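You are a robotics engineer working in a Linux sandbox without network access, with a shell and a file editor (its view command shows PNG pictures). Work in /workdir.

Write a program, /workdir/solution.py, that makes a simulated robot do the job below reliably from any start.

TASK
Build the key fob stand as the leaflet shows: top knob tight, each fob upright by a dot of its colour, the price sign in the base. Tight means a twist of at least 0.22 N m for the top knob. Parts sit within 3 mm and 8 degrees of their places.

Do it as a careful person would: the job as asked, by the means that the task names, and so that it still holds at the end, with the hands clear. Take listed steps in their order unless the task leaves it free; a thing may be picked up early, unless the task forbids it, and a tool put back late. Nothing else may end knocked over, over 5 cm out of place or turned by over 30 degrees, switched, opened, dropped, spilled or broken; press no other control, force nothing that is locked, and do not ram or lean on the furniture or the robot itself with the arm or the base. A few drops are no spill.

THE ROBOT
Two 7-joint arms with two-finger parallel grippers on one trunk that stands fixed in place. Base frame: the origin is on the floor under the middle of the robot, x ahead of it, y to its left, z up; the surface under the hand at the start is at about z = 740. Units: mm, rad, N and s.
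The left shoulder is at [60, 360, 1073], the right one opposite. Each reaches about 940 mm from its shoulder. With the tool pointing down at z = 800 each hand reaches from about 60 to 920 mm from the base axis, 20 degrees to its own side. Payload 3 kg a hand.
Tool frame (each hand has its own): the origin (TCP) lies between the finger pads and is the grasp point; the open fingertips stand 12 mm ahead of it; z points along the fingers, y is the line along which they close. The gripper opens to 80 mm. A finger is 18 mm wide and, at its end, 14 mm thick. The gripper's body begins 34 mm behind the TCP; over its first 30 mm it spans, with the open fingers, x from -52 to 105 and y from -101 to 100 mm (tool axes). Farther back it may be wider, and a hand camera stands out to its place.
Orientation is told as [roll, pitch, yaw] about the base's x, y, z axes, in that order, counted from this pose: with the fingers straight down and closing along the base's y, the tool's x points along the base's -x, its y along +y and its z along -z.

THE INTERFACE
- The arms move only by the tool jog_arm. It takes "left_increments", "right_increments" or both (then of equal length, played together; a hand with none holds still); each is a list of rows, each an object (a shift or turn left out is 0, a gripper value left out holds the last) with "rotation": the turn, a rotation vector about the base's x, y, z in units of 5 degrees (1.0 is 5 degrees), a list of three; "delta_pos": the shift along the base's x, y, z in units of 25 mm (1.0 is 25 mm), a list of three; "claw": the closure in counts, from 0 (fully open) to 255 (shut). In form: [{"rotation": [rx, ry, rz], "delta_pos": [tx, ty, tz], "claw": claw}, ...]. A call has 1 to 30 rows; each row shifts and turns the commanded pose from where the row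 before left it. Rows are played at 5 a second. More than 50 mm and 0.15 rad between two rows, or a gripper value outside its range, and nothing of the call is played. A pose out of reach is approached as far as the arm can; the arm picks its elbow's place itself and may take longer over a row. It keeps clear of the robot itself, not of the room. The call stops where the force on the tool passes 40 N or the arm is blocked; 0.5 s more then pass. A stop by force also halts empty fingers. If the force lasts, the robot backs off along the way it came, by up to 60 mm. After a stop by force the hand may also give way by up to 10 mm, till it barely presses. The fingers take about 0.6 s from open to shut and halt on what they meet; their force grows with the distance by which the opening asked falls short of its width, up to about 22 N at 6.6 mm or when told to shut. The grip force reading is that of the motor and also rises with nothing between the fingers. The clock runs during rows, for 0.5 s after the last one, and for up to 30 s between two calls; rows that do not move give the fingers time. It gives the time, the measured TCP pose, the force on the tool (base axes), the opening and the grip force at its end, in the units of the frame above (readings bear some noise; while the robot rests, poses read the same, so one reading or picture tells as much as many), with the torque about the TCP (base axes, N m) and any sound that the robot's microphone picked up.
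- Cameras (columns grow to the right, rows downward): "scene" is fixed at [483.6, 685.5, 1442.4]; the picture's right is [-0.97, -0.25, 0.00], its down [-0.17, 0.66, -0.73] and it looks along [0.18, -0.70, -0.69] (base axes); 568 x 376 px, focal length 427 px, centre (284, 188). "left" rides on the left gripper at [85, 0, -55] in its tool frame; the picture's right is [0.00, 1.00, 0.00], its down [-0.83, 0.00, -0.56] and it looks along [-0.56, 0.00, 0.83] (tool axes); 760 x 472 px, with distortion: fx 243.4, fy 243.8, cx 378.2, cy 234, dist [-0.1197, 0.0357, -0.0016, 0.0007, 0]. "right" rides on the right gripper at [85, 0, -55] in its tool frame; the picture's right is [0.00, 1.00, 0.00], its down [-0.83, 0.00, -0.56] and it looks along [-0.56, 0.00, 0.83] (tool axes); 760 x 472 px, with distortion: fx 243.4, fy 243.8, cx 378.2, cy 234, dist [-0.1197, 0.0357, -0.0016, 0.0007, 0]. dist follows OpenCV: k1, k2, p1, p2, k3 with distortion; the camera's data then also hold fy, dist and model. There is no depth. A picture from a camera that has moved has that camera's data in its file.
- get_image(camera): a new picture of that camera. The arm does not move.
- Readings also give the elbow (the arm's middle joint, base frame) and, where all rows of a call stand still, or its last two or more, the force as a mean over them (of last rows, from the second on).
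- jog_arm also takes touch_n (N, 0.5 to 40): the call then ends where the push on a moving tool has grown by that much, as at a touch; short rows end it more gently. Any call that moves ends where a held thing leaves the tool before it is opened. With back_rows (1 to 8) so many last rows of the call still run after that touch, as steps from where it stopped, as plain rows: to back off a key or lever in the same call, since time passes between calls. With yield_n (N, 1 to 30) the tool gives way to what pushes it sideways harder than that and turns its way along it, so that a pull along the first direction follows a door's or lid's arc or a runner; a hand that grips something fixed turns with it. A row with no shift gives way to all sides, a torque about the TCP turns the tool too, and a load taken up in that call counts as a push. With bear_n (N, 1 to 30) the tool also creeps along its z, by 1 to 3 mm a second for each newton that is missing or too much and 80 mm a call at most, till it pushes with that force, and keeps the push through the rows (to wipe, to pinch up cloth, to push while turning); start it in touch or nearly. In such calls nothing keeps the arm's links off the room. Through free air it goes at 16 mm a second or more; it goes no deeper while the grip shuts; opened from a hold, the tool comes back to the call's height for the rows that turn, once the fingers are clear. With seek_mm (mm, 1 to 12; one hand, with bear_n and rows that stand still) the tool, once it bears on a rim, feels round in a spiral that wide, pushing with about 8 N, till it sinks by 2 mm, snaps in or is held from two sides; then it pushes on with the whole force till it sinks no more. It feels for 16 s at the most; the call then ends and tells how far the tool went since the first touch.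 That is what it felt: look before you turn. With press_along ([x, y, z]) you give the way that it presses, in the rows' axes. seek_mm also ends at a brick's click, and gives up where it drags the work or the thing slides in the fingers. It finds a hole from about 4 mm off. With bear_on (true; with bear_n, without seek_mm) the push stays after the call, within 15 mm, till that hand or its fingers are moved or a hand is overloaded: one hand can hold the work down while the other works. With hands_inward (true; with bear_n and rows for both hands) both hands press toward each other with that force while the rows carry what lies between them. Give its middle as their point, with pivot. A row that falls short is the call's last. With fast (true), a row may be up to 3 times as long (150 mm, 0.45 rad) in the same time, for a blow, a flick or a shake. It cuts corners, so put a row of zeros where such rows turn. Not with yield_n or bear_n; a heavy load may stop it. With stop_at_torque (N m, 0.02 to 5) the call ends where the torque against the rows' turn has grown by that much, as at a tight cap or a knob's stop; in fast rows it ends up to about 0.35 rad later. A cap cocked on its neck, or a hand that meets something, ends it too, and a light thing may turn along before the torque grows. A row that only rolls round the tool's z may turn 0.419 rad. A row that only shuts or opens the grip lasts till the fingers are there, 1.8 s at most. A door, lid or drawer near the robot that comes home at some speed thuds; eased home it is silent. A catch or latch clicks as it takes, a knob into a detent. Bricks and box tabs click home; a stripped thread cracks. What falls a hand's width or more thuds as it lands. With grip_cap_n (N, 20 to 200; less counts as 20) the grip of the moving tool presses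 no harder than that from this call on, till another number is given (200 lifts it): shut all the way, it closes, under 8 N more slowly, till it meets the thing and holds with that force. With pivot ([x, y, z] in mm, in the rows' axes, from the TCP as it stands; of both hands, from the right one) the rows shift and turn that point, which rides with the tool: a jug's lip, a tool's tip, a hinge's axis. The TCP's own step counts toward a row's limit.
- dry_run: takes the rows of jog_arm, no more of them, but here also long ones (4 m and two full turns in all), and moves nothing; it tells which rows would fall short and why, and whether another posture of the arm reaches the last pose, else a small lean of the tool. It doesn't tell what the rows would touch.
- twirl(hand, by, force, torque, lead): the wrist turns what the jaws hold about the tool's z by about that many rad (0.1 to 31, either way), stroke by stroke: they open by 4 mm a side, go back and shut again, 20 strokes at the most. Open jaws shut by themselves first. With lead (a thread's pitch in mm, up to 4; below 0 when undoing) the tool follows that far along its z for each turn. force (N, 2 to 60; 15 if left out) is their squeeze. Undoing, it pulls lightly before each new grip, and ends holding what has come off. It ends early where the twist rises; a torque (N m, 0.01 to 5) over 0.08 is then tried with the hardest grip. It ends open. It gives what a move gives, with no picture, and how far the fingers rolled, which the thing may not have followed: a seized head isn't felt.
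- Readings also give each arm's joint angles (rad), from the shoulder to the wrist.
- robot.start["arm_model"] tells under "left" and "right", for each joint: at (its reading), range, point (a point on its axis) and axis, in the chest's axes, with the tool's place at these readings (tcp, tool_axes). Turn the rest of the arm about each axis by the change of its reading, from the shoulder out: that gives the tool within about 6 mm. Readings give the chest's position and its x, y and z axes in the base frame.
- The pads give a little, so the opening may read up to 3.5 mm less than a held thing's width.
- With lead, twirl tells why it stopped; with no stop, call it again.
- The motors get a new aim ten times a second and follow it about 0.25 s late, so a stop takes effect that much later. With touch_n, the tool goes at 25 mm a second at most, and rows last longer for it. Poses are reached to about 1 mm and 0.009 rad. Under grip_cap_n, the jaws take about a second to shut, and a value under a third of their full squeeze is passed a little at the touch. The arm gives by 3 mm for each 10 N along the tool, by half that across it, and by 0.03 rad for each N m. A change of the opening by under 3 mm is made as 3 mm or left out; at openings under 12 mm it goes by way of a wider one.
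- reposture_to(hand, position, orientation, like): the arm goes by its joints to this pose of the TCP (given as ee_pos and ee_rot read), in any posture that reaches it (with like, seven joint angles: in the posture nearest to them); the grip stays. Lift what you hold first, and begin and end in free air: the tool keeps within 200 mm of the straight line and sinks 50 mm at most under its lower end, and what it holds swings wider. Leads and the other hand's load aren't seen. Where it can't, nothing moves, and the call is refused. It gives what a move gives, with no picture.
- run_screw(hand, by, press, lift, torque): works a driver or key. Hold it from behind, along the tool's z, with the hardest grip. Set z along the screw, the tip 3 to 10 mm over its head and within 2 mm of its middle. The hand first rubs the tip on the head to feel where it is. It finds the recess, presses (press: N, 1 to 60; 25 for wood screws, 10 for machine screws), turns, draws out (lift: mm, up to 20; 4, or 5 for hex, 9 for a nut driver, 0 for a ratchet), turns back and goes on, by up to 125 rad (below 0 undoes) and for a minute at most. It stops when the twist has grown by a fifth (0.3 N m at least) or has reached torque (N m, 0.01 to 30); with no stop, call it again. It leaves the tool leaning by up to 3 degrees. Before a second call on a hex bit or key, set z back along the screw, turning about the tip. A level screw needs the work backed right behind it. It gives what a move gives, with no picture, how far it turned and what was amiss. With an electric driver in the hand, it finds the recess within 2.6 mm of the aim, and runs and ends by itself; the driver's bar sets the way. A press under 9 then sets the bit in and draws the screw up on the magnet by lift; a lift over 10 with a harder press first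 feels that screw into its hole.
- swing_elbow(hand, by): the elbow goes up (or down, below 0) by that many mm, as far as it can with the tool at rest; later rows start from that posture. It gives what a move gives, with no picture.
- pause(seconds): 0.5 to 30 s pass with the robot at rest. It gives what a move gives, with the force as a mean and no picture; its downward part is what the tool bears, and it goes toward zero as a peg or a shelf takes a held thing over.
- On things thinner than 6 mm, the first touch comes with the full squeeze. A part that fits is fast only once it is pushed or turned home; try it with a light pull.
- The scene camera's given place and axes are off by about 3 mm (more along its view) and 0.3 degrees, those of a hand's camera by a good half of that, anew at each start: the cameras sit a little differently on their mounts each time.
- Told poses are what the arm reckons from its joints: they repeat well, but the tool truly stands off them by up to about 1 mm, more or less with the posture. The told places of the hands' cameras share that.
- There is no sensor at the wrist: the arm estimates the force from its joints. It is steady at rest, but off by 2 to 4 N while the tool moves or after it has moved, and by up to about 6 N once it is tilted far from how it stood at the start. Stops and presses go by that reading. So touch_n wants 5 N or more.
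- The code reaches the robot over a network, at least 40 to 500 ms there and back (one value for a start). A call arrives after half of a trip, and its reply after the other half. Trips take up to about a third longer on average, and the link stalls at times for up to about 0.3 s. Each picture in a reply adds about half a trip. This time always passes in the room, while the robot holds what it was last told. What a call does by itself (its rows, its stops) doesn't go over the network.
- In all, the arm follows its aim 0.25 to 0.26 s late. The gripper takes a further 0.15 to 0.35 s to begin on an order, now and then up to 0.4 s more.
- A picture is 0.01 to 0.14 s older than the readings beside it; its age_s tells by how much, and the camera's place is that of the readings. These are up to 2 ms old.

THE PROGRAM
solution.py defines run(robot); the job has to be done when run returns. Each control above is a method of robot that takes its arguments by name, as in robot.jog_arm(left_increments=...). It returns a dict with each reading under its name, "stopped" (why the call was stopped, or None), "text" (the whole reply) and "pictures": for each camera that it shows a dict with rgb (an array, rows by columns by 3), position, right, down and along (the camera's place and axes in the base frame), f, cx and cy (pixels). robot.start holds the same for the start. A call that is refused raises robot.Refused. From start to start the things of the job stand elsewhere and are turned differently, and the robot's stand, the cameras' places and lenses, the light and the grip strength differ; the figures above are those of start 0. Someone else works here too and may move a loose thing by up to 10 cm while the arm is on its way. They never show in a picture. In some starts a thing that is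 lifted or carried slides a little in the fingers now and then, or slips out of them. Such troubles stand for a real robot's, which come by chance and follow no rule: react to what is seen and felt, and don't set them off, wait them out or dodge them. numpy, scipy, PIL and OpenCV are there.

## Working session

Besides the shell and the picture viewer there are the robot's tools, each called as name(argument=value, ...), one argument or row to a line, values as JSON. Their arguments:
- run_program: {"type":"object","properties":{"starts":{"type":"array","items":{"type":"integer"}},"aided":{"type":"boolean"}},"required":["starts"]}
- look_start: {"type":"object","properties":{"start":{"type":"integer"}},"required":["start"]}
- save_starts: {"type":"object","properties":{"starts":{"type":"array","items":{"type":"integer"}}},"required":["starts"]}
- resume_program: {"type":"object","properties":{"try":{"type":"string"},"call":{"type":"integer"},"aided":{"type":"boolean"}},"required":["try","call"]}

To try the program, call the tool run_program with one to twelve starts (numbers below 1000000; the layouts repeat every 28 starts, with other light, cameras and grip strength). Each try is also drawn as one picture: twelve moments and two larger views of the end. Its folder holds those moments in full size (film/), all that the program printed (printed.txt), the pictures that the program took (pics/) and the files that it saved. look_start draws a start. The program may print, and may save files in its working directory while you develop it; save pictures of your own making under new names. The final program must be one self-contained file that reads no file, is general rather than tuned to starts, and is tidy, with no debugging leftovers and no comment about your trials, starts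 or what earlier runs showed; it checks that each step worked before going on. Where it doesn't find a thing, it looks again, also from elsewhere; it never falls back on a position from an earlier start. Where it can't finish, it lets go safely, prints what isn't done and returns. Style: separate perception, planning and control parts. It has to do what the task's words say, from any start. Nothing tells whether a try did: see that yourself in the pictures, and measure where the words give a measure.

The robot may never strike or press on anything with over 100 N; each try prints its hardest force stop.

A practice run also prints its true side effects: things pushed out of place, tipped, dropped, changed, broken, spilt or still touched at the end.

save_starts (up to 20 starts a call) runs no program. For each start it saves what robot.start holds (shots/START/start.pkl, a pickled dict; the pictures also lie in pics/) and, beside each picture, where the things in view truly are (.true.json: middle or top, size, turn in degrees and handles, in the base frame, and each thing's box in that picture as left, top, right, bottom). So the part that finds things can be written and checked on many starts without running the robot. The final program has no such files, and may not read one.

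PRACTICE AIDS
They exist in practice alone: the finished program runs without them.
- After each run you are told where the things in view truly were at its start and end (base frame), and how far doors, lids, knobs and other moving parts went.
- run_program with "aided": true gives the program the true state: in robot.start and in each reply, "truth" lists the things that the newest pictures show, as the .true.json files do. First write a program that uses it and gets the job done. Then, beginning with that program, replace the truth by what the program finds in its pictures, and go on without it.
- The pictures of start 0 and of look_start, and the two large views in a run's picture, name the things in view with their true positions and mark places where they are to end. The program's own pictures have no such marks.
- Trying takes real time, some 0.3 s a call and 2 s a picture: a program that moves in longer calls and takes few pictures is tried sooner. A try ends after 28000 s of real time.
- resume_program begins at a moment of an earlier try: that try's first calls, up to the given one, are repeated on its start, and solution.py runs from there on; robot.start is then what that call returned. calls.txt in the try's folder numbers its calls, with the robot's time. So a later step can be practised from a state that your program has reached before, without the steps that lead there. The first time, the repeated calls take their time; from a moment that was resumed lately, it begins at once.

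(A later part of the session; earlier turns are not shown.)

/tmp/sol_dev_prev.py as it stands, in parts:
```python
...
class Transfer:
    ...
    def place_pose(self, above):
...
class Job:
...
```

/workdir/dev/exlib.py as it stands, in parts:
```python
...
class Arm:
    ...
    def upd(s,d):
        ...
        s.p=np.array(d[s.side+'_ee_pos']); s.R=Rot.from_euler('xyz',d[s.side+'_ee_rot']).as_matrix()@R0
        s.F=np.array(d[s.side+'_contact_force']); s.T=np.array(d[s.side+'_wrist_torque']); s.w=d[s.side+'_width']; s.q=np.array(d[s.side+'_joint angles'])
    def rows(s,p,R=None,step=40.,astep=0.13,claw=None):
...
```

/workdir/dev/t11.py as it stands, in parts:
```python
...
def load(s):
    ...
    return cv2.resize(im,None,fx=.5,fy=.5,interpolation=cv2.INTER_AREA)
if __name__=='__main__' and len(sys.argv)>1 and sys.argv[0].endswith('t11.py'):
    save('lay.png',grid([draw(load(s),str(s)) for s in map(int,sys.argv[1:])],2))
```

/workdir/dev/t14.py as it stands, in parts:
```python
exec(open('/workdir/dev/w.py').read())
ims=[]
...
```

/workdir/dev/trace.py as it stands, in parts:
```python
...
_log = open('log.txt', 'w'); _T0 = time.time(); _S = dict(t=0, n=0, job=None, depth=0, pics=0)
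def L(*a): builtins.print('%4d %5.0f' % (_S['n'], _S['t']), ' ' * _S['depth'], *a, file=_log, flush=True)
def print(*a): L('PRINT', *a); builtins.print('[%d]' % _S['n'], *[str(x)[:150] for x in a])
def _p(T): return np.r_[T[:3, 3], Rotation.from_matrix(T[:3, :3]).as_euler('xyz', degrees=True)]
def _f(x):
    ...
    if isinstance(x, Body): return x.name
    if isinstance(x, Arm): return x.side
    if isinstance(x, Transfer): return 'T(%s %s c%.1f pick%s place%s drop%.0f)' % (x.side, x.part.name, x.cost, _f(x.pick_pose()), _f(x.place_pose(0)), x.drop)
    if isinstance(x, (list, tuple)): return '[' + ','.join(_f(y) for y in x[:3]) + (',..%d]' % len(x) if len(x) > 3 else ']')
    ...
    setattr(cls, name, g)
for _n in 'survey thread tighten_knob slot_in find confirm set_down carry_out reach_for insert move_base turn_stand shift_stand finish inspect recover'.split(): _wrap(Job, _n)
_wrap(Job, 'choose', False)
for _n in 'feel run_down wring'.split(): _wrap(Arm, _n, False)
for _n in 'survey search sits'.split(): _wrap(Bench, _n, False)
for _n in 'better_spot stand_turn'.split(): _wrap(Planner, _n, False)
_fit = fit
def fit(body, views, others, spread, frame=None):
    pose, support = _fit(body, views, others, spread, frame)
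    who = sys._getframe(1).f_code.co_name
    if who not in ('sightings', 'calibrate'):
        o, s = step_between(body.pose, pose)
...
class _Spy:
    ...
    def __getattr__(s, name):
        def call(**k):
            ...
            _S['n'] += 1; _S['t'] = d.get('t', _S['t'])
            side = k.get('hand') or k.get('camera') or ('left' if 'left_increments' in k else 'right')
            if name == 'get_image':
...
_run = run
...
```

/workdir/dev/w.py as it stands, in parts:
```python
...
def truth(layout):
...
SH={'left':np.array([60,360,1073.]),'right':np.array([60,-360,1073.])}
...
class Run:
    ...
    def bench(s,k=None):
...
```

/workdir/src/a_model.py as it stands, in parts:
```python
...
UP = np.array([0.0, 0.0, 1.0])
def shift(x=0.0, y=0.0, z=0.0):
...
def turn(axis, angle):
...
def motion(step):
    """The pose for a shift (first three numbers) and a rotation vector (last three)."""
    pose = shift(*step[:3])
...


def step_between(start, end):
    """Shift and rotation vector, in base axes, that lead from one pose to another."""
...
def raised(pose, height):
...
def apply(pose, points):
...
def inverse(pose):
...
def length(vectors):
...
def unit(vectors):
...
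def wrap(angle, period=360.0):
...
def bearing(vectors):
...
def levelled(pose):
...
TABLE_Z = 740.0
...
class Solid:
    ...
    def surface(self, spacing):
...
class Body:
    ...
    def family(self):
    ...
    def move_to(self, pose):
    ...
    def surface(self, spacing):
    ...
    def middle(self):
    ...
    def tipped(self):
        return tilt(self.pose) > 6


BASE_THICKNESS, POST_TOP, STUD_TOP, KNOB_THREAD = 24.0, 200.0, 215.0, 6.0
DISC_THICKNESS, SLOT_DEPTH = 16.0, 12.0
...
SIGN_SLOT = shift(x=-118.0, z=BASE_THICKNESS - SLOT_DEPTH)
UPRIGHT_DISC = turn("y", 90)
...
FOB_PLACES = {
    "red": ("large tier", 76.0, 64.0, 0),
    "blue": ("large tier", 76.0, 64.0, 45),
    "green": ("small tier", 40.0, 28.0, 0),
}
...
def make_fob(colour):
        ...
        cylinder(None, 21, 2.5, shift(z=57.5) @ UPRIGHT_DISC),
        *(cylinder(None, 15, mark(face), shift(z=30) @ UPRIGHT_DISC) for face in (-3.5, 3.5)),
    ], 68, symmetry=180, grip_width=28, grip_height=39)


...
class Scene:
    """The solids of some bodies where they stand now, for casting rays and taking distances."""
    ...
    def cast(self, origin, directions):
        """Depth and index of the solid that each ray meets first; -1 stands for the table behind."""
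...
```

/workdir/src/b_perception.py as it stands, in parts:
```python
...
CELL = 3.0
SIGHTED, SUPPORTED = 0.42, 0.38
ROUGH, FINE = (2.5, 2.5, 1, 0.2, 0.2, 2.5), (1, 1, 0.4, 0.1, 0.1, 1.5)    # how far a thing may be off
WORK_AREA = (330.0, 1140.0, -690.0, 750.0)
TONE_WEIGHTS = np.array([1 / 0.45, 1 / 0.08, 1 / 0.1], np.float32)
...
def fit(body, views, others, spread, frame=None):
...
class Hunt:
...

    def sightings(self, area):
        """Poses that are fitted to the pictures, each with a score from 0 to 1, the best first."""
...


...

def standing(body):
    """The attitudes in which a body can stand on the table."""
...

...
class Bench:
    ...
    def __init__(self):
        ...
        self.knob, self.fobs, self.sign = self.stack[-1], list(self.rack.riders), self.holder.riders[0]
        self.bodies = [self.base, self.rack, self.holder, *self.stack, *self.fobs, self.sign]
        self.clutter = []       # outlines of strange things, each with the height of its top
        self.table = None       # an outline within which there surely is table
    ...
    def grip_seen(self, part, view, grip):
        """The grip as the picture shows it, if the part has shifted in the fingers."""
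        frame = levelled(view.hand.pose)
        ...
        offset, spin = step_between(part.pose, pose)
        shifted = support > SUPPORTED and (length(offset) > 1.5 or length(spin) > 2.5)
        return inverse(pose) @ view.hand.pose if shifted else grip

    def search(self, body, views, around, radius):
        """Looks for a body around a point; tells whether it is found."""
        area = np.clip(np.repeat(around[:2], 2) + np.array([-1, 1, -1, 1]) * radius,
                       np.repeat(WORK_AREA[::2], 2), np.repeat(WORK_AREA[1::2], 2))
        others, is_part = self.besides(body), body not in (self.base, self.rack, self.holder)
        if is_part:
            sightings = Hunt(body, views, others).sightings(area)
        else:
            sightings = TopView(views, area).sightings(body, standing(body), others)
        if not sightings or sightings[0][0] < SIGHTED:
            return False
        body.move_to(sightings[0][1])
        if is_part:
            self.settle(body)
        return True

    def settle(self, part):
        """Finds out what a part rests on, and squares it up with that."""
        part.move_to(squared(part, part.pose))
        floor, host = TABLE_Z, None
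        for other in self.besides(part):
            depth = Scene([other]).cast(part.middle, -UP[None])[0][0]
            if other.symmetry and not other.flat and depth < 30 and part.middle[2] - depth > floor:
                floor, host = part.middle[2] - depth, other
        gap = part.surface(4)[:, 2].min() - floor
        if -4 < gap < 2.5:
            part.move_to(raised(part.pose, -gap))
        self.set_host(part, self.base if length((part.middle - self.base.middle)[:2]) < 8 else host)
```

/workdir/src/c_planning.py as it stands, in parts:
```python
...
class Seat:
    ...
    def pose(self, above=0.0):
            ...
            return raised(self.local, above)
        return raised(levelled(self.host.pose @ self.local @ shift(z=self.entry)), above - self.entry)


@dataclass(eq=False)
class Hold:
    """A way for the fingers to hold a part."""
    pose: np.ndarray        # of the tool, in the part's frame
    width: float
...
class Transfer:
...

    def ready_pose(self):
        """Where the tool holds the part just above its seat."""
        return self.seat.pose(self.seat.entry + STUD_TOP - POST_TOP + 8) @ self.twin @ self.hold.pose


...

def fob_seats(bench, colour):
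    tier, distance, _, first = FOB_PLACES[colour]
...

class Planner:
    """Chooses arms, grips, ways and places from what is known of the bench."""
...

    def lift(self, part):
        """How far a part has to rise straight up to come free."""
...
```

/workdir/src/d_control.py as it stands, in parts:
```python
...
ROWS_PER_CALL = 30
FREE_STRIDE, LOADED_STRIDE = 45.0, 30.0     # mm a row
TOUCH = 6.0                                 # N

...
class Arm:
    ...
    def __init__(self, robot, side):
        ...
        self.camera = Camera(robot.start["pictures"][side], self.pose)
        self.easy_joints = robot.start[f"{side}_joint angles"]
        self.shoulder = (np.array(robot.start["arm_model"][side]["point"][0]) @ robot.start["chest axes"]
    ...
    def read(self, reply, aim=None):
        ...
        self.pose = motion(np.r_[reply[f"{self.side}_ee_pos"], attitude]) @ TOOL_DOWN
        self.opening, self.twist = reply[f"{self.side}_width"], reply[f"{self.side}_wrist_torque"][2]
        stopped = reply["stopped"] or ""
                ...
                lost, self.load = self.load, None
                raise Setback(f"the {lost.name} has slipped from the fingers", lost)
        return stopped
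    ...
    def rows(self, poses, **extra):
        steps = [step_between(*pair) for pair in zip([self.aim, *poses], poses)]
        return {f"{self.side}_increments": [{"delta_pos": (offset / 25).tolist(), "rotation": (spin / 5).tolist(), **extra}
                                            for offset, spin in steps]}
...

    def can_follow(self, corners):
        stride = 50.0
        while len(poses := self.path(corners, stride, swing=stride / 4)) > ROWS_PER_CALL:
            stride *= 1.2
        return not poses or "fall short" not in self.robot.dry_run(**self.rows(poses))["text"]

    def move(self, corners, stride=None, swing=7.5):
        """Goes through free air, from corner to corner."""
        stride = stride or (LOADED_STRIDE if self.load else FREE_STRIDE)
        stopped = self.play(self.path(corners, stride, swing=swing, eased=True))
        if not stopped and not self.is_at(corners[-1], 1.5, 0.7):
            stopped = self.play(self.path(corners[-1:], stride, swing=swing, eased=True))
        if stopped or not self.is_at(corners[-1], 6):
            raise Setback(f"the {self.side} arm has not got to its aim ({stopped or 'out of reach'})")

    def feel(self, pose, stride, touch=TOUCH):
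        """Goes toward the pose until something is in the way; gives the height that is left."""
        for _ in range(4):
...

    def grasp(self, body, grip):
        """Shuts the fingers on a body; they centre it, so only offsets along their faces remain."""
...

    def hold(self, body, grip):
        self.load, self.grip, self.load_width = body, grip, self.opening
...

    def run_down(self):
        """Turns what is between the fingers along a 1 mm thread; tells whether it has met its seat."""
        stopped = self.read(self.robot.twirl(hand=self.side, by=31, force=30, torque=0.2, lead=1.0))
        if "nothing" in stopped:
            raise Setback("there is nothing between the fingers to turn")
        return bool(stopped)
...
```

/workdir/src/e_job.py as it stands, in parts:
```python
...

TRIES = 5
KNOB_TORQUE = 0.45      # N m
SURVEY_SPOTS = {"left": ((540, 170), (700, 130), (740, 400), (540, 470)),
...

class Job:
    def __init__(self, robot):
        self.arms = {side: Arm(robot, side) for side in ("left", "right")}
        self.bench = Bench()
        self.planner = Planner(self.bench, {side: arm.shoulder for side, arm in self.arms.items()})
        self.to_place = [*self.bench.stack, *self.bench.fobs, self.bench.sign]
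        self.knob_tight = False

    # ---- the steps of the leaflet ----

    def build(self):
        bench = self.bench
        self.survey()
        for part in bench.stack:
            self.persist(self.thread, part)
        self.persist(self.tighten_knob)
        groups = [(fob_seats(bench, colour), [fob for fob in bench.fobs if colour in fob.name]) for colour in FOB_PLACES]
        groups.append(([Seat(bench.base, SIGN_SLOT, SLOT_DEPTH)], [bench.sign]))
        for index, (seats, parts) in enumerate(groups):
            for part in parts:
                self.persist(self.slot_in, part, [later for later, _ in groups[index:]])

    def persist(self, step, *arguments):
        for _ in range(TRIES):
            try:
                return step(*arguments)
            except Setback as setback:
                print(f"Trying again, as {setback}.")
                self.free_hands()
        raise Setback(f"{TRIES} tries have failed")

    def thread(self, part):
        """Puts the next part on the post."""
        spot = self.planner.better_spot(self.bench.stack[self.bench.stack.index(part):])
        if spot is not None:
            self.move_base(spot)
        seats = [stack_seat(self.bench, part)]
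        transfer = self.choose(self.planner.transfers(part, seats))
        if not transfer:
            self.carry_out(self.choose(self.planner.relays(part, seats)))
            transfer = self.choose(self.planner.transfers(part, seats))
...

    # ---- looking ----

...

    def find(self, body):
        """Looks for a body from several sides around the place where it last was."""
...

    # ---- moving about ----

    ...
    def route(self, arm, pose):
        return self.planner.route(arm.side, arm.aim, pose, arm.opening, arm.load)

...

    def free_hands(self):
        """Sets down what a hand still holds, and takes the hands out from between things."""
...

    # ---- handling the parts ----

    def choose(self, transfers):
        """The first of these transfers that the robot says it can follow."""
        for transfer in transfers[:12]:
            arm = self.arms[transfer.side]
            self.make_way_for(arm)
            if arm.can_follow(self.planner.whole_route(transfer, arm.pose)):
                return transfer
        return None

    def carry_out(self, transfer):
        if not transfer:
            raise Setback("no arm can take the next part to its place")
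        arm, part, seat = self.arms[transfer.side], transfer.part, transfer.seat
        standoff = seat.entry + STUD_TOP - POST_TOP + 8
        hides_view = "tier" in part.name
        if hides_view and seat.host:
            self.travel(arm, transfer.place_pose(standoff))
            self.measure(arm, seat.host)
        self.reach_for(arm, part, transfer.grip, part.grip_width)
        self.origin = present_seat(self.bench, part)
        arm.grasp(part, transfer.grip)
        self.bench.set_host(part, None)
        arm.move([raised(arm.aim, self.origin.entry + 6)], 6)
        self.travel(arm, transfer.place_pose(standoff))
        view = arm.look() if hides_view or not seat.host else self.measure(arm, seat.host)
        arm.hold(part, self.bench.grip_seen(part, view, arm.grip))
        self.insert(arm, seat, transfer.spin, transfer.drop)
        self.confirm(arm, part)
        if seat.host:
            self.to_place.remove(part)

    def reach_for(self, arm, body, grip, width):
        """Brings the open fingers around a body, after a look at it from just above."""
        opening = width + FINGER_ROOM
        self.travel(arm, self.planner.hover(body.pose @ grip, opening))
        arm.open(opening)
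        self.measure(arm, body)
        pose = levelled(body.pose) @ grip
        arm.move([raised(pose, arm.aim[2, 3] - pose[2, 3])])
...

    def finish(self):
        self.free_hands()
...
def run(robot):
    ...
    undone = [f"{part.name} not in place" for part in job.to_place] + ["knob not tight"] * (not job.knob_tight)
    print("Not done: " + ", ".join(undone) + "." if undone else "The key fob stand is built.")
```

View /workdir/tmp/a.png

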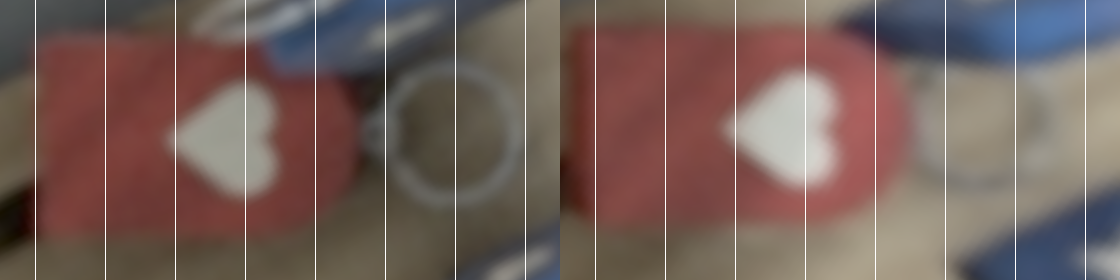

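```bash
cd /workdir && python3 - <<'EOF'
p='/workdir/src/a_model.py'; s=open(p).read()
s=s.replace("shift(z=30) @ UPRIGHT_DISC) for face","shift(z=28) @ UPRIGHT_DISC) for face")
open(p,'w').write(s)
p='/workdir/src/b_perception.py'; s=open(p).read()
old=s[s.index('    def sightings(self, area):'):s.index('def standing(body):')]
new='''    def proposals(self, area):
        for poses in map(self.climb, self.patches(area)):
            score, whole = self.scores(poses)
            poses = poses[score > 0.2 * whole] @ shift(z=-self.part.height / 2)
            if self.part.symmetry == 90:
                poses = [pose @ turn("z", angle) for pose in poses[:1] for angle in range(0, 90, 8)]
            yield from poses

    def sighting(self, pose, spread):
        """The pose as fitted to the pictures, after a score from 0 to 1."""
        trial = replace(self.part, pose=pose, riders=[])
        pose, support = fit(trial, self.views, self.others, spread, shift(*trial.middle))
        score, whole = self.scores((pose @ shift(z=trial.height / 2))[None])
        return float(np.sqrt(max(score[0] / whole[0], 0) * support)), pose


def righted(part, pose, square=False):
    """A round part gets a level y axis and, if it may, its top end up. `square` makes its steepest axis plumb."""
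    axes = pose[:3, :3]
    if not part.symmetry:
        axis = axes[:, 2] * (-1 if part.reversible and axes[2, 2] < 0 else 1)
        across = unit(np.cross(UP, axis) + (0, 1e-6, 0))
        axes = np.c_[np.cross(across, axis), across, axis]
    if square:
        steepest = axes[:, np.argmax(np.abs(axes[2]))]
        axes = Rotation.align_vectors(UP, steepest * np.sign(steepest[2]))[0].as_matrix() @ axes
    pose = shift(*apply(pose, UP * part.height / 2))
    pose[:3, :3] = axes
    return pose @ shift(z=-part.height / 2)


'''
s=s.replace(old,new)
old=s[s.index('    def search(self'):]
new='''    def search(self, body, views, around, radius):
        """Looks for a body around a point; tells whether it is found."""
        area = np.clip(np.repeat(around[:2], 2) + np.array([-1, 1, -1, 1]) * radius,
                       np.repeat(WORK_AREA[::2], 2), np.repeat(WORK_AREA[1::2], 2))
        if body in self.parts:
            hunt, sightings = Hunt(body, views, self.besides(body)), []
            for pose in hunt.proposals(area):
                sightings.append(hunt.sighting(pose, (2, 2, 2, 6, 6, 6)))
                pose, _ = self.resting(body, righted(body, sightings[-1][1], square=True), 6)
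                score, pose = hunt.sighting(pose, (2.5, 2.5, 0, 0, 0, 5))
                sightings.append((score + RESTING_BONUS, pose))
        else:
            sightings = TopView(views, area).sightings(body, standing(body), self.besides(body))
        score, pose = max(sightings + [(0, None)], key=lambda sighting: sighting[0])
        if score > SIGHTED:
            if body in self.parts:
                pose, host = self.resting(body, righted(body, pose), 0)
                self.set_host(body, host)
            body.move_to(pose)
        return score > SIGHTED

    def resting(self, part, pose, gap):
        """The pose brought up out of what is under the part, or down on it by at most `gap`; and what that is."""
        trial, floor, host = replace(part, pose=pose), TABLE_Z, None
        for other in self.besides(part):
            depth = Scene([other]).cast(trial.middle, -UP[None])[0][0]
            if other.symmetry and not other.flat and depth < 40 and trial.middle[2] - depth > floor:
                floor, host = trial.middle[2] - depth, other
        height = trial.surface(4)[:, 2].min() - floor
        on_post = length((trial.middle - self.base.middle)[:2]) < 8
        return raised(pose, -height * (-5 < height < gap)), self.base if on_post else host


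'''
s=s.replace(old,new)
s=s.replace('''SIGHTED, SUPPORTED = 0.42, 0.38
''','''SIGHTED, SUPPORTED = 0.42, 0.38
RESTING_BONUS = 0.06    # a part is likelier to lie or stand than to lean
''')
s=s.replace('''        self.bodies = [self.base, self.rack, self.holder, *self.stack, *self.fobs, self.sign]
''','''        self.parts = [*self.stack, *self.fobs, self.sign]
        self.bodies = [self.base, self.rack, self.holder, *self.parts]
''')
s=s.replace('''        """The grip as the picture shows it, if the part has shifted in the fingers."""''','''        """The grip as the picture shows it, or None where the part is too far off to be made out."""''')
s=s.replace('''        shifted = support > SUPPORTED and (length(offset) > 1.5 or length(spin) > 2.5)
        return inverse(pose) @ view.hand.pose if shifted else grip
''','''        if support < SUPPORTED:
            return None
        return inverse(pose) @ view.hand.pose if length(offset) > 2.5 or length(spin) > 2.5 else grip
''')
open(p,'w').write(s)

p='/workdir/src/d_control.py'; s=open(p).read()
old=s[s.index('    def can_follow('):s.index('    def feel(')]
new='''    def can_follow(self, corners):
        poses = self.path(corners, 50, swing=12)
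        poses = poses[::-(len(poses) // ROWS_PER_CALL + 1)][::-1]
        return not poses or "fall short" not in self.robot.dry_run(**self.rows(poses))["text"]

    def follow(self, poses):
        """Goes through free air, a row for each pose."""
        stopped = self.play(poses)
        if poses and not stopped and not self.is_at(poses[-1], 1.5, 0.7):
            stopped = self.play(self.path(poses[-1:], 10, eased=True))
        if stopped or poses and not self.is_at(poses[-1]):
            raise Setback(f"the {self.side} arm has not got to its aim ({stopped or 'out of reach'})")

    def move(self, corners, stride=STRIDE, swing=7.5):
        self.follow(self.path(corners, stride, swing=swing, eased=True))

'''
s=s.replace(old,new).replace("FREE_STRIDE, LOADED_STRIDE = 45.0, 30.0     # mm a row\nTOUCH = 6.0                                 # N","STRIDE = 45.0   # mm a row\nTOUCH = 6.0     # N")
old=s[s.index('    def grasp('):s.index('    def hold(')]
new='''    def grasp(self, body, hold):
        """Shuts the fingers on a body; they centre it, so only offsets along their faces remain."""
        offset, spin = step_between(np.eye(4), inverse(body.pose @ hold.pose) @ self.pose)
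        self.drive_fingers(0)
        if not (-3.5 < self.opening - hold.width < 1.5 if hold.final else self.opening > hold.width / 2):
            self.open(hold.opening)
            raise Setback(f"the fingers have missed the {body.name}", body)
        self.carry(body, hold.pose @ motion(np.r_[offset, spin] * (1, 0, 1, 0, 1, 0)))

'''
s=s.replace(old,new).replace("def hold(self, body, grip)","def carry(self, body, grip)")
open(p,'w').write(s)

p='/workdir/src/e_job.py'; s=open(p).read()
old=s[s.index('class Job:'):s.index('    # ---- looking ----')]
new='''class Job:
    def __init__(self, robot):
        self.arms = {side: Arm(robot, side) for side in ("left", "right")}
        self.bench = Bench()
        self.planner = Planner(self.bench, {side: arm.shoulder for side, arm in self.arms.items()})
        self.seats = all_seats(self.bench)
        self.seated = {}        # the parts that are in place, each with its seat
        self.lost = []          # things that have to be looked for
        self.way_back = None    # how to put back what a hand holds
        self.knob_tight = False

    @property
    def to_place(self):
        return [part for part in self.bench.parts if part not in self.seated]

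    def free_seats(self, name):
        return [seat for seat in self.seats[name] if seat not in self.seated.values()]

    # ---- the steps of the leaflet ----

    def build(self):
        self.survey()
        most, idle = 0, 0
        while self.to_place:
            try:
                self.recover()
                self.next_step()
            except Setback as setback:
                print(f"Trying again, as {setback}.")
                self.note_lost(setback.lost)
            most, idle = (len(self.seated), 0) if len(self.seated) > most else (most, idle + 1)
            if idle > PATIENCE:
                raise Setback("the work does not get on")

    def next_step(self):
        if self.bench.knob in self.seated and not self.knob_tight:
            return self.tighten_knob()
        for name in dict.fromkeys(part.name for part in self.to_place):
            parts = sorted((part for part in self.to_place if part.name == name), key=lambda part: not part.tipped)
            on_post = parts[0] in self.bench.stack
            actions = (self.move_base_for, self.bring) if on_post else (self.bring, self.move_stand_for)
            if any(action(part) for action, part in itertools.product(actions, parts)):
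                return
            if on_post:
                break
        if self.to_place:
            raise Setback(f"no arm can take the {self.to_place[0].name} to its place", self.to_place[0])

    def bring(self, part):
        """Takes a part to its seat or to a better place on the table, if an arm can."""
        seats = self.free_seats(part.name)
        transfer = self.choose(self.planner.transfers(part, seats)) or self.choose(self.planner.relays(part, seats))
        if transfer:
            self.carry_out(transfer)
        return bool(transfer)

    def tighten_knob(self):
        base, knob = self.bench.base, self.bench.knob
        side, pose = self.planner.knob_grip()
        arm = self.arms[side]
        self.reach_for(arm, base, Hold(inverse(levelled(base.pose)) @ pose, knob.grip_width))
        tight = any(arm.run_down(knob) and arm.wring(shift(*arm.pose[:3, 3] - pose[:3, 3]) @ pose, KNOB_TORQUE)
                    for _ in range(7))
        self.withdraw(arm)
        knob.move_to(self.seated[knob].pose(-KNOB_THREAD))
        if not tight:
            raise Setback("the knob does not come tight")
        self.confirm(arm, knob)
        self.knob_tight = True

'''
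s=s.replace(old,new).replace("TRIES = 5\n","PATIENCE = 14           # steps in a row that may seat nothing\n")
old=s[s.index('    def find(self, body):'):s.index('    # ---- moving about ----')]
new='''    def views_of(self, point, above):
        """Pictures of a point from one side after the other."""
        sides = sorted(self.arms, key=lambda side: length(self.arms[side].shoulder - point))
        for side, aside in itertools.product(sides, (0, 60, -60, 120, -120)):
            arm = self.arms[side]
            if self.try_travel(arm, self.planner.viewpoint(side, point, aside, 30, above)):
                arm.open(80)
                yield arm.look()

    def find(self, body):
        """Looks for a body around the place where it last was, and then from close by."""
        views, around = [], np.r_[body.middle[:2], TABLE_Z]
        for view in self.views_of(around, 170):
            views.append(view)
            if len(views) >= 2 and self.bench.search(body, views, around, 200 + 40 * len(views)):
                closer = list(itertools.islice(self.views_of(body.middle, 90), 3)) if body.tipped else []
                if not closer or self.bench.search(body, closer, body.middle, 60):
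                    return
        raise Setback(f"the {body.name} is not to be seen")

    def measure(self, arm, body):
        """Measures a body from where the hand is."""
        view, whole = arm.look(), self.bench.whole_of(body)
        if not self.bench.refine(whole, [view]):
            raise Setback(f"the {whole.name} is not where it was", whole)
        if body is not whole and not self.bench.refine(body, [view], ROUGH if body.tipped else FINE):
            raise Setback(f"the {body.name} is not where it was", body)
        return view

    def confirm(self, arm, part):
        """Makes sure that a part sits where it was put."""
        if part in self.bench.stack:
            self.travel(arm, self.planner.viewpoint(arm.side, part.middle))
        if not self.bench.sits(part, [arm.look()]):
            raise Setback(f"the {part.name} does not sit in its place", part)

    # ---- after a setback ----

    def note_lost(self, body):
        if body and body not in self.lost:
            self.lost.append(body)

    def recover(self):
        self.free_hands()
        while self.lost:
            body = self.lost[0]
            self.find(body)
            self.lost.remove(body)
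            self.seated.pop(body, None)
            for seat in self.free_seats(body.name) if body in self.bench.parts else ():
                if seat.holds(body):
                    self.seated[body] = seat
                    self.bench.set_host(body, seat.host)

    def free_hands(self):
        """Puts what a hand holds back where it came from or, failing that, on a free spot."""
        for arm in self.arms.values():
            if arm.load:
                transfer, self.way_back = self.way_back, None
                if not transfer:
                    self.note_lost(arm.load)
                    transfer = self.planner.way_down(arm.side, arm.load, Hold(arm.grip, arm.load_width))
                arm.follow(self.planner.carry_route(transfer, arm.aim))
                self.insert(arm, transfer)

'''
s=s.replace(old,new)
s=s.replace("arm.aim, pose, arm.opening, arm.load)","arm.aim, pose, arm.opening)")
old=s[s.rindex('    def free_hands(self):'):s.index('    def finish(self):')]
new='''    # ---- handling the parts ----

    def choose(self, transfers):
        """The first of these transfers that the robot says it can follow."""
        for transfer in transfers[:12]:
            arm, pick = self.arms[transfer.side], transfer.pick_pose()
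            self.make_way_for(arm)
            way = self.planner.carry_route(transfer, raised(pick, self.planner.lift(transfer.part)))
            if arm.can_follow(self.route(arm, pick)) and arm.can_follow(self.route(arm, pick) + way + [transfer.place_pose()]):
                return transfer
        return None

    def carry_out(self, transfer):
        arm, part, seat = self.arms[transfer.side], transfer.part, transfer.seat
        hides_view = "tier" in part.name
        if hides_view and seat.host:
            self.travel(arm, transfer.ready_pose())
            self.measure(arm, seat.host)
        self.reach_for(arm, part, transfer.hold)
        lifted = raised(arm.aim, self.planner.lift(part))
        way = self.planner.carry_route(transfer, lifted)
        self.way_back = self.planner.way_back(transfer)
        arm.grasp(part, transfer.hold)
        self.bench.set_host(part, None)
        arm.move([lifted], 6)
        arm.follow(way)
        if seat.host:
            grip = self.bench.grip_seen(part, arm.look() if hides_view else self.measure(arm, seat.host), arm.grip)
            if grip is None:
                self.way_back = None
                raise Setback(f"the {part.name} has shifted in the fingers")
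            arm.carry(part, grip)
        self.insert(arm, transfer)
        if seat.host:
            self.confirm(arm, part)
            self.seated[part] = seat

    def reach_for(self, arm, body, hold):
        """Brings the open fingers around a body, after a look at it from just above."""
        self.travel(arm, self.planner.hover(body.pose @ hold.pose, hold.opening))
        arm.open(hold.opening)
        self.measure(arm, body)
        pose = (body.pose if body.tipped else levelled(body.pose)) @ hold.pose
        arm.move([raised(pose, arm.aim[2, 3] - pose[2, 3])])
        if hold.shallow:
            left = arm.feel(raised(pose, -3), 1.5) - 3
            body.move_to(raised(body.pose, left + TIP_CLEARANCE))
            arm.move([raised(arm.aim, TIP_CLEARANCE)])
        else:
            left = arm.feel(pose, 5, 9)
        if left > 2:
            self.withdraw(arm)
            raise Setback(f"something is in the way of the fingers at the {body.name}", body)

    def insert(self, arm, transfer):
        """Lowers the load into its seat, feeling about for the hole if need be, and lets go."""
        part, seat = transfer.part, transfer.seat
        for peck in PECKS:
            seated = seat.pose() @ transfer.twin @ shift(*peck) @ arm.grip
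            arm.move([raised(seated, arm.aim[2, 3] - seated[2, 3])])
            left = arm.feel(raised(seated, seat.entry - 12 if seat.slides else -3), 1.5 if transfer.hold.shallow else 3)
            if left < 7 or not seat.entry:
                break
            arm.play([raised(arm.aim, 4)])
        else:
            arm.move([transfer.ready_pose()], 6)
            raise Setback(f"the {part.name} does not go into its place")
        if seat.slides:
            arm.feel(raised(seated, transfer.drop), 5, 9)
        arm.open(transfer.hold.opening)
        part.move_to(righted(part, seat.pose() @ transfer.twin))
        self.bench.set_host(part, seat.host)
        self.withdraw(arm)

    # ---- handling the stand ----

    def move_base_for(self, part):
        """Moves the base by its post, if that makes the rest of the stack easier."""
        base, stack = self.bench.base, self.bench.stack
        spot = None if part.tipped else self.planner.better_spot(stack[stack.index(part):])
        if spot is None:
            return False
        goal = shift(*(spot - base.pose[:2, 3])) @ base.pose
        for side, grip in self.planner.post_grips(goal)[:12]:
            arm = self.arms[side]
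            self.make_way_for(arm)
            if arm.can_follow(self.route(arm, base.pose @ grip) + [goal @ grip]):
                self.shift_stand(arm, Hold(grip, base.grip_width), goal)
                return True
        return False

    def move_stand_for(self, part):
        """Moves and turns the stand by its knob, if that brings the part or its seat within reach."""
        base = self.bench.base
        names = dict.fromkeys(other.name for other in [part, *self.to_place])
        goal = self.planner.stand_goal(part, [self.free_seats(name) for name in names])
        if goal is not None:
            side, pose = self.planner.knob_grip(wrap(bearing(base.pose[:3, 0]) - bearing(goal[:3, 0]) - 170) + 170, goal[:2, 3])
            self.shift_stand(self.arms[side], Hold(inverse(levelled(base.pose)) @ pose, self.bench.knob.grip_width), goal)
        return goal is not None

    def shift_stand(self, arm, hold, goal):
        """Lifts the stand a little and sets it down at the goal."""
        base = self.bench.base
        self.reach_for(arm, base, hold)
        height = arm.pose[2, 3]
        arm.grasp(base, hold)
        end = goal @ arm.grip
        end = raised(end, height - end[2, 3])
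        arm.move([raised(arm.aim, STAND_LIFT + 3), raised(end, STAND_LIFT + 3)], 10, 5)
        arm.feel(raised(end, -3), 3, 14)
        arm.open(hold.opening)
        base.move_to(goal)
        self.withdraw(arm)
        self.travel(arm, self.planner.viewpoint(arm.side, base.middle))
        self.measure(arm, base)

'''
s=s.replace(old,new)
open(p,'w').write(s)

p='/workdir/src/d_control.py'; s=open(p).read()
s=s.replace('''    def run_down(self):
        """Turns what is between the fingers along a 1 mm thread; tells whether it has met its seat."""''','''    def run_down(self, body):
        """Turns the body between the fingers along a 1 mm thread; tells whether it has met its seat."""''')
s=s.replace('Setback("there is nothing between the fingers to turn")','Setback(f"the {body.name} is not between the fingers", body)')
open(p,'w').write(s)

p='/workdir/src/c_planning.py'; s=open(p).read()
s=s.replace('''above - self.entry)

''','''above - self.entry)

    def holds(self, part):
        offset = part.pose[:3, 3] - self.pose()[:3, 3]
        return not part.tipped and length(offset[:2]) < 3 and -KNOB_THREAD - 3 < offset[2] < 3

''',1)
s=s.replace('''    def ready_pose(self):
        """Where the tool holds the part just above its seat."""
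        return self.seat.pose(self.seat.entry + STUD_TOP - POST_TOP + 8) @ self.twin @ self.hold.pose
''','''    def place_pose(self):
        return self.seat.pose(self.drop) @ self.twin @ self.hold.pose

    def ready_pose(self):
        """Where the tool holds the part just above its seat."""
        return raised(self.place_pose(), self.seat.entry - self.drop + (STUD_TOP - POST_TOP + 10 if self.seat.slides else 15))
''')
old=s[s.index('def fob_seats('):s.index('class Planner:')]
new='''def all_seats(bench):
    """The seats for each kind of part."""
    seats = {part.name: [stack_seat(bench, part)] for part in bench.stack}
    for colour, (tier, distance, _, first) in FOB_PLACES.items():
        slot = shift(distance, 0, DISC_THICKNESS - SLOT_DEPTH)
        seats[f"{colour} fob"] = [Seat(bench.named(tier), turn("z", angle) @ slot, SLOT_DEPTH) for angle in range(first, 360, 90)]
    return seats | {"sign": [Seat(bench.base, SIGN_SLOT, SLOT_DEPTH)]}


'''
s=s.replace(old,new)
s=s.replace('''    def lift(self, part):''','''    def way_back(self, transfer):
        """The transfer that puts the part back where it is now, unless it has tipped over."""
        part, host = transfer.part, self.bench.host_of(transfer.part)
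        seat = Seat(host, inverse(host.pose) @ part.pose, self.lift(part) - 6) if host else Seat(None, part.pose)
        return None if part.tipped else replace(transfer, seat=seat, twin=np.eye(4), drop=0.0)

    def way_down(self, side, part, hold):
        """The transfer that sets a held part down, as it is, on the nearest free spot."""
        foot = np.r_[part.middle[:2], part.surface(4)[:, 2].min()]
        spot = min([seat.local[:3, 3] for seat in self.table_seats(part)], key=lambda spot: length(spot - foot),
                   default=np.r_[foot[:2], TABLE_Z])
        return Transfer(0.0, side, part, hold, Seat(None, shift(*(spot - foot)) @ part.pose), np.eye(4))

    def lift(self, part):''')
open(p,'w').write(s)

p='/workdir/dev/trace.py'; s=open(p).read()
s=s.replace("_f(x.place_pose(0)), x.drop)","_f(x.place_pose()), x.drop) + _f(x.hold) * x.part.tipped + ' relay' * (not x.seat.host)")
s=s.replace("    if isinstance(x, Arm)","    if isinstance(x, Hold): return 'H(%s z%s w%.0f+%.0f%s)' % (x.pose[:3, 3], x.pose[:3, 2], x.width, x.room, ' shallow' * x.shallow)\n    if isinstance(x, Arm)")
s=s.replace("'survey thread tighten_knob slot_in find confirm set_down carry_out reach_for insert move_base turn_stand shift_stand finish inspect recover'","'survey tighten_knob find shift_stand finish inspect'")
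s=s.replace("for _n in 'survey search sits'.split()","for _n in 'survey'.split()").replace("'better_spot stand_turn'","'better_spot stand_goal'")
s=s.replace("('sightings', 'calibrate')","('sightings', 'sighting', 'calibrate')")
s=s.replace("_fit = fit\n","""_search = Bench.search
def _search2(self, body, views, *a):
    r = _search(self, body, views, *a); L('search', body.name, 'pic', _S['pics'], len(views), r, body.middle, 'z', np.round(body.pose[:3, 2], 2).tolist(), 'xz %.2f' % body.pose[2, 0], _f(self.host_of(body))); return r
Bench.search = _search2
_fit = fit
""")
s=s.replace("builtins.print('[%d]' % _S['n'], *[str(x)[:150] for x in a])","builtins.print('[%d]' % _S['n'], *[str(x).replace('Trying again, as the ', '')[:110] for x in a])")
open(p,'w').write(s)
EOF
dev/build.sh
```

```text
2075 solution.py
```

run_program(
  starts=[47,28],
)

```text
start 47: the program ran to its end; ended at 48 s after 24 calls; force stops 0; side effects: none; picture: runs/018_start47/film.png
truly, at the start (base frame, mm): stand base middle [639.0, -68.0, 847.0], turned -106.0 degrees; short sleeve middle [600.0, -184.0, 750.0], turned -147.0 degrees; long sleeve middle [603.0, 133.0, 767.0], turned -50.0 degrees; orange sleeve middle [591.0, 208.0, 762.0], turned 178.0 degrees; large tier middle [798.0, 200.0, 755.0], turned 99.0 degrees; small tier middle [761.0, -454.0, 755.0], turned 56.0 degrees; red key fob middle [500.0, -224.0, 778.0], turned -103.0 degrees; blue key fob middle [487.0, -284.0, 778.0], turned -103.0 degrees; red key fob middle [539.0, -233.0, 778.0], turned -103.0 degrees; blue key fob middle [526.0, -293.0, 778.0], turned -103.0 degrees; red key fob middle [578.0, -242.0, 778.0], turned -103.0 degrees; blue key fob middle [565.0, -302.0, 778.0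], turned -103.0 degrees; red key fob middle [617.0, -251.0, 778.0], turned -103.0 degrees; blue key fob middle [604.0, -311.0, 778.0], turned -103.0 degrees; green key fob middle [473.0, -345.0, 778.0], turned -103.0 degrees; green key fob middle [512.0, -354.0, 778.0], turned -103.0 degrees
truly, at the end (base frame, mm): stand base middle [639.0, -68.0, 847.0], turned -106.0 degrees; short sleeve middle [600.0, -184.0, 750.0], turned -147.0 degrees; long sleeve middle [603.0, 133.0, 767.0], turned -50.0 degrees; orange sleeve middle [591.0, 208.0, 762.0], turned 178.0 degrees; large tier middle [798.0, 200.0, 755.0], turned 99.0 degrees; small tier middle [761.0, -454.0, 755.0], turned 56.0 degrees; red key fob middle [500.0, -224.0, 778.0], turned -103.0 degrees; blue key fob middle [487.0, -284.0, 778.0], turned -103.0 degrees; red key fob middle [539.0, -233.0, 778.0], turned -103.0 degrees; blue key fob middle [526.0, -293.0, 778.0], turned -103.0 degrees; red key fob middle [578.0, -242.0, 778.0], turned -103.0 degrees; blue key fob middle [565.0, -302.0, 778.0], turned -103.0 degrees; red key fob middle [617.0, -251.0, 778.0], turned -103.0 degrees; blue key fob middle [604.0, -311.0, 778.0], turned -103.0 degrees; green key fob middle [473.0, -345.0, 778.0], turned -103.0 degrees; green key fob middle [512.0, -354.0, 778.0], turned -103.0 degrees
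if isinstance(x, (list, tuple)): return '[' + ','.join(_f(y) for y in x[:3]) + (',..%d]' % len(x) if len(x) > 3 else ']')
                                                           ~~^^^
  File "solution.py", line 2002, in _f
    if isinstance(x, Transfer): return 'T(%s %s c%.1f pick%s place%s drop%.0f)' % (x.side, x.part.name, x.cost, _f(x.pick_pose()), _f(x.place_pose()), x.drop) + _f(x.hold) * x.part.tipped + ' relay' * (not x.seat.host)
                                                                                                                                                                 ~~~~~~~~~~~^~~~~~~~~~~~~~~
TypeError: can't multiply sequence by non-int of type 'numpy.bool'

calls 24 pics 8 sim 38.9 real 41 heard []

start 28: the program ran to its end; ended at 42 s after 23 calls; force stops 0; side effects: none; picture: runs/018_start28/film.png
truly, at the start (base frame, mm): stand base middle [710.0, -51.0, 847.0], turned -104.0 degrees; short sleeve middle [552.0, -41.0, 750.0], turned -76.0 degrees; long sleeve middle [588.0, 247.0, 767.0], turned -62.0 degrees; orange sleeve middle [688.0, 358.0, 762.0], turned -148.0 degrees; large tier middle [770.0, 176.0, 755.0], turned -16.0 degrees; small tier middle [770.0, -241.0, 755.0], turned -121.0 degrees; red key fob middle [528.0, -184.0, 778.0], turned -104.0 degrees; blue key fob middle [514.0, -244.0, 778.0], turned -104.0 degrees; red key fob middle [567.0, -194.0, 778.0], turned -104.0 degrees; blue key fob middle [552.0, -254.0, 778.0], turned -104.0 degrees; red key fob middle [606.0, -203.0, 778.0], turned -104.0 degrees; blue key fob middle [591.0, -263.0, 778.0], turned -104.0 degrees; red key fob middle [645.0, -213.0, 778.0], turned -104.0 degrees; blue key fob middle [630.0,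 -273.0, 778.0], turned -104.0 degrees; green key fob middle [499.0, -305.0, 778.0], turned -104.0 degrees; green key fob middle [538.0, -314.0, 778.0], turned -104.0 degrees
truly, at the end (base frame, mm): stand base middle [710.0, -51.0, 847.0], turned -104.0 degrees; short sleeve middle [552.0, -41.0, 750.0], turned -76.0 degrees; long sleeve middle [588.0, 247.0, 767.0], turned -62.0 degrees; orange sleeve middle [688.0, 358.0, 762.0], turned -148.0 degrees; large tier middle [770.0, 176.0, 755.0], turned -16.0 degrees; small tier middle [770.0, -241.0, 755.0], turned -121.0 degrees; red key fob middle [528.0, -184.0, 778.0], turned -104.0 degrees; blue key fob middle [514.0, -244.0, 778.0], turned -104.0 degrees; red key fob middle [567.0, -194.0, 778.0], turned -104.0 degrees; blue key fob middle [552.0, -254.0, 778.0], turned -104.0 degrees; red key fob middle [606.0, -203.0, 778.0], turned -104.0 degrees; blue key fob middle [591.0, -263.0, 778.0], turned -104.0 degrees; red key fob middle [645.0, -213.0, 778.0], turned -104.0 degrees; blue key fob middle [630.0, -273.0, 778.0], turned -104.0 degrees; green key fob middle [499.0, -305.0, 778.0], turned -104.0 degrees; green key fob middle [538.0, -314.0, 778.0], turned -104.0 degrees
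if isinstance(x, (list, tuple)): return '[' + ','.join(_f(y) for y in x[:3]) + (',..%d]' % len(x) if len(x) > 3 else ']')
                                                           ~~^^^
  File "solution.py", line 2002, in _f
    if isinstance(x, Transfer): return 'T(%s %s c%.1f pick%s place%s drop%.0f)' % (x.side, x.part.name, x.cost, _f(x.pick_pose()), _f(x.place_pose()), x.drop) + _f(x.hold) * x.part.tipped + ' relay' * (not x.seat.host)
                                                                                                                                                                 ~~~~~~~~~~~^~~~~~~~~~~~~~~
TypeError: can't multiply sequence by non-int of type 'numpy.bool'

calls 23 pics 8 sim 32.4 real 40 heard []
```

```bash
cd /workdir && sed -i 's/        return tilt(self.pose) > 6/        return bool(tilt(self.pose) > 6)/' src/a_model.py && cat dev/t11.py | head -8 && cat > dev/mock.py <<'EOF'
"""mock.py LAYOUTS [slip probability] [seed]: kinematic stand-in for the robot; the belief is the truth."""
import os,sys
exec(open('/workdir/dev/w.py').read())
from functools import partial
def layout(n):
    if n<12:
        d=pickle.load(open(f'/workdir/data/bench{28+n}.pkl','rb')); b=Bench()
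        for x,p in zip(b.bodies,d[0]): x.pose=p
        b.clutter,b.table=d[1],d[2]; return b
    for d in sorted(glob.glob('/workdir/runs/*/states.pkl')):
        name=d.split('/')[-2]
        if int(name.split('start')[1])%28==n and name>'015':
            r=Run(name)
            if len(r.d['states'])>9: return r.bench(9)
class Mock:
    class Refused(Exception): pass
    def __init__(s,n,p,seed):
        s.start=pickle.load(open(f'/workdir/shots/{n}/start.pkl','rb')); s.p=p; s.rng=np.random.default_rng(seed*100+n); s.t=0
        s.pose={k:tool_pose(s.start[k+'_ee_pos']) for k in SH}; s.w={k:80. for k in SH}; s.fuse=None; s.hits=[]; s.fallen={}; s.turns=0
    def reply(s,stopped=None):
        d=dict(stopped=stopped,text='',t=s.t)
        for k,T in s.pose.items():
            d.update({k+'_ee_pos':T[:3,3],k+'_ee_rot':Rotation.from_matrix((T@TOOL_DOWN)[:3,:3]).as_euler('xyz'),k+'_width':s.w[k],k+'_wrist_torque':[0,0,s.turns*.05],k+'_contact_force':[0,0,0],k+'_joint angles':[0]*7})
        return d
    def inside(s,P,bodies):
        out=[]
        for b in bodies:
            if length(P-b.middle).min()>200: continue
            sc=Scene([b]); l=np.abs(np.einsum('sji,spj->spi',sc.axes,P[None]-sc.centres[:,None])); l[sc.round,:,:2]=length(l[sc.round,:,:2])[...,None]
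            if (l<sc.half[:,None]-.3).all(2).any(): out.append(b.name)
        return out+['table']*int(P[:,2].min()<TABLE_Z-.3)
    def land(s,b,bench):
        x,y=b.middle[:2]; h=b.surface(8)[:,2].min()-TABLE_Z; T=Terrain(bench.besides(b),bench.clutter)
        for k in range(500):
            att=turn('z',s.rng.uniform(0,360))
            if b.flat or 'sleeve' in b.name and h>50 and s.rng.random()<.7: att=att@turn('y',90)@turn('z',90*(b.flat and s.rng.random()<.1))
            t=replace(b,pose=shift(*(np.r_[x,y]+s.rng.normal(0,20+k/5,2)))@att@shift(z=-b.height/2)); P=t.surface(6); H=T.depth(P[:,None]*(1,1,0),0)
            if np.ptp(H)<1 and H.max()<770 and cv2.pointPolygonTest(bench.table,tuple(t.middle[:2]),True)>-15: return raised(t.pose,H.max()-P[:,2].min())
    def jog_arm(s,**k):
        side='left' if 'left_increments' in k else 'right'; job=_S['job']; arm=job.arms[side]; bench=job.bench
        s.turns=s.turns+1 if 'bear_n' in k else 0
        for row in k[side+'_increments']:
            d,r=np.array(row['delta_pos'])*25,np.array(row['rotation'])*5; s.t+=.2
            if length(d)>50 or length(r)>8.59: raise s.Refused('row too long %s %s'%(d,r))
            T=s.pose[side]; T=shift(*T[:3,3]+d)@motion(np.r_[0,0,0,r])@shift(*-T[:3,3])@T
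            fam=arm.load.family() if arm.load else []
            rest=[replace(b,pose=s.fallen[b]) if b in s.fallen else b for b in bench.bodies if b not in fam]
            if 'claw' in row:
                s.w[side]=80*(1-row['claw']/255); s.fuse=None
                if row['claw']==255:
                    P=apply(inverse(T),np.vstack([b.surface(1.5) for b in rest if length(b.middle-T[:3,3])<130])); P=P[(np.abs(P-(0,0,1))<(9,40,11)).all(1)]
                    s.w[side]=np.ptp(P[:,1])-.5 if len(P) else 0.
                    if s.rng.random()<s.p: s.fuse=s.rng.integers(6,30)
            elif 'bear_n' not in k:
                hit=s.inside(apply(T,hand_points(round(s.w[side]+1),6)),rest)
                if hit and 'touch_n' in k: s.pose[side]=raised(T,length(d)/2); return s.reply("touch; row's line "+str(hit))
                if arm.load and 'touch_n' not in k and length(d[:2])>2.5: hit+=['load:'+n for n in s.inside(apply(T@inverse(arm.pose),np.vstack([b.surface(6) for b in fam])),rest)]
                if hit: s.hits.append((_S['n'],hit[0]))
            s.pose[side]=T
            if s.fuse is not None and arm.load and 'touch_n' not in k:
                s.fuse-=1
                if s.fuse<=0:
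                    b=arm.load; b.move_to(T@inverse(arm.grip)); s.fuse=None; s.w[side]=0.
                    s.fallen[b]=raised(b.pose,TABLE_Z-b.pose[2,3]) if b is bench.base else s.land(b,bench); return s.reply('left the tool')
        return s.reply()
    def dry_run(s,**k): return dict(text='ok')
    def twirl(s,**k): return s.reply('torque')
    def reposture_to(s,hand,position,**k): s.pose[hand]=tool_pose(position); return s.reply()
os.makedirs('/workdir/runs_mock',exist_ok=True); os.chdir('/workdir/runs_mock')
def fake_survey(self):
    b=layout(N)
    for x,y in zip(self.bench.bodies,b.bodies): x.pose=y.pose
    self.bench.clutter,self.bench.table=b.clutter,b.table
def fake_search(self,body,views,*a):
    if body in M.fallen:
        pose=M.fallen.pop(body)
        if body in self.parts: pose,host=self.resting(body,righted(body,pose),0); self.set_host(body,host)
        body.move_to(pose)
    return True
Job.survey=fake_survey; Bench.search=fake_search; Arm.look=lambda s:None; Bench.refine=lambda *a:True; Bench.sits=lambda *a:True; Bench.grip_seen=lambda s,p,v,g:g
Bench.missing=lambda *a:[]
exec(open('/workdir/dev/trace.py').read())
if __name__=='__main__':
  for N in eval('np.r_[%s]'%sys.argv[1]):
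    if layout(N) is None: continue
    M=Mock(N,float(sys.argv[2]) if len(sys.argv)>2 else 0,int(sys.argv[3]) if len(sys.argv)>3 else 0)
    os.makedirs(f'/workdir/runs/mock{N}',exist_ok=True); _log=open(f'/workdir/runs/mock{N}/log.txt','w'); _S.update(n=0,depth=0); said=[]; t0=time.time()
    def print(x): L('PRINT',x); said.append(x)
    try: _run(_Spy(M))
    except Exception: builtins.print(traceback.format_exc()[-600:])
    txt=open(_log.name).read()
    builtins.print(N,'%.0fs'%(time.time()-t0),'slips',txt.count('has slipped'),'relays',txt.count(' relay'),'stand',txt.count('> shift_stand'),'hits',sorted(set(M.hits))[:5],[x[:70] for x in dict.fromkeys(said) if 'slipped' not in x and 'is built' not in x],flush=True)
EOF
(timeout 560 python3 dev/mock.py 0:6 > /tmp/m1 2>&1 & timeout 560 python3 dev/mock.py 6:12 > /tmp/m2 2>&1; wait); cat /tmp/m1 /tmp/m2 | cut -c1-260 | head -50
```

```text
exec(open('dev/w.py').read())
def load(s):
    B=Bench(); P,B.clutter,B.table=pickle.load(open(f'data/bench{s}.pkl','rb'))
    for b,p in zip(B.bodies,P): b.pose=p
    return B
def draw(B,title=''):
    pl=Planner(B,SH); T=pl.terrain(); h=T.heights(0,False)-740; c=T.heights(0,True)-740
    im=np.dstack([np.where(c>0,70+c*0.8,20),np.where(h>0,100+h*0.7,20),np.where(h>0,100+h*.7,20)]).clip(0,255).astype(np.uint8).copy()
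0 142s slips 0 relays 0 stand 3 hits [] []
1 142s slips 0 relays 0 stand 3 hits [] []
2 127s slips 0 relays 0 stand 3 hits [] []
3 125s slips 0 relays 0 stand 3 hits [] []
6 188s slips 0 relays 0 stand 4 hits [] []
7 127s slips 0 relays 0 stand 1 hits [] []
8 135s slips 0 relays 0 stand 4 hits [] []
```

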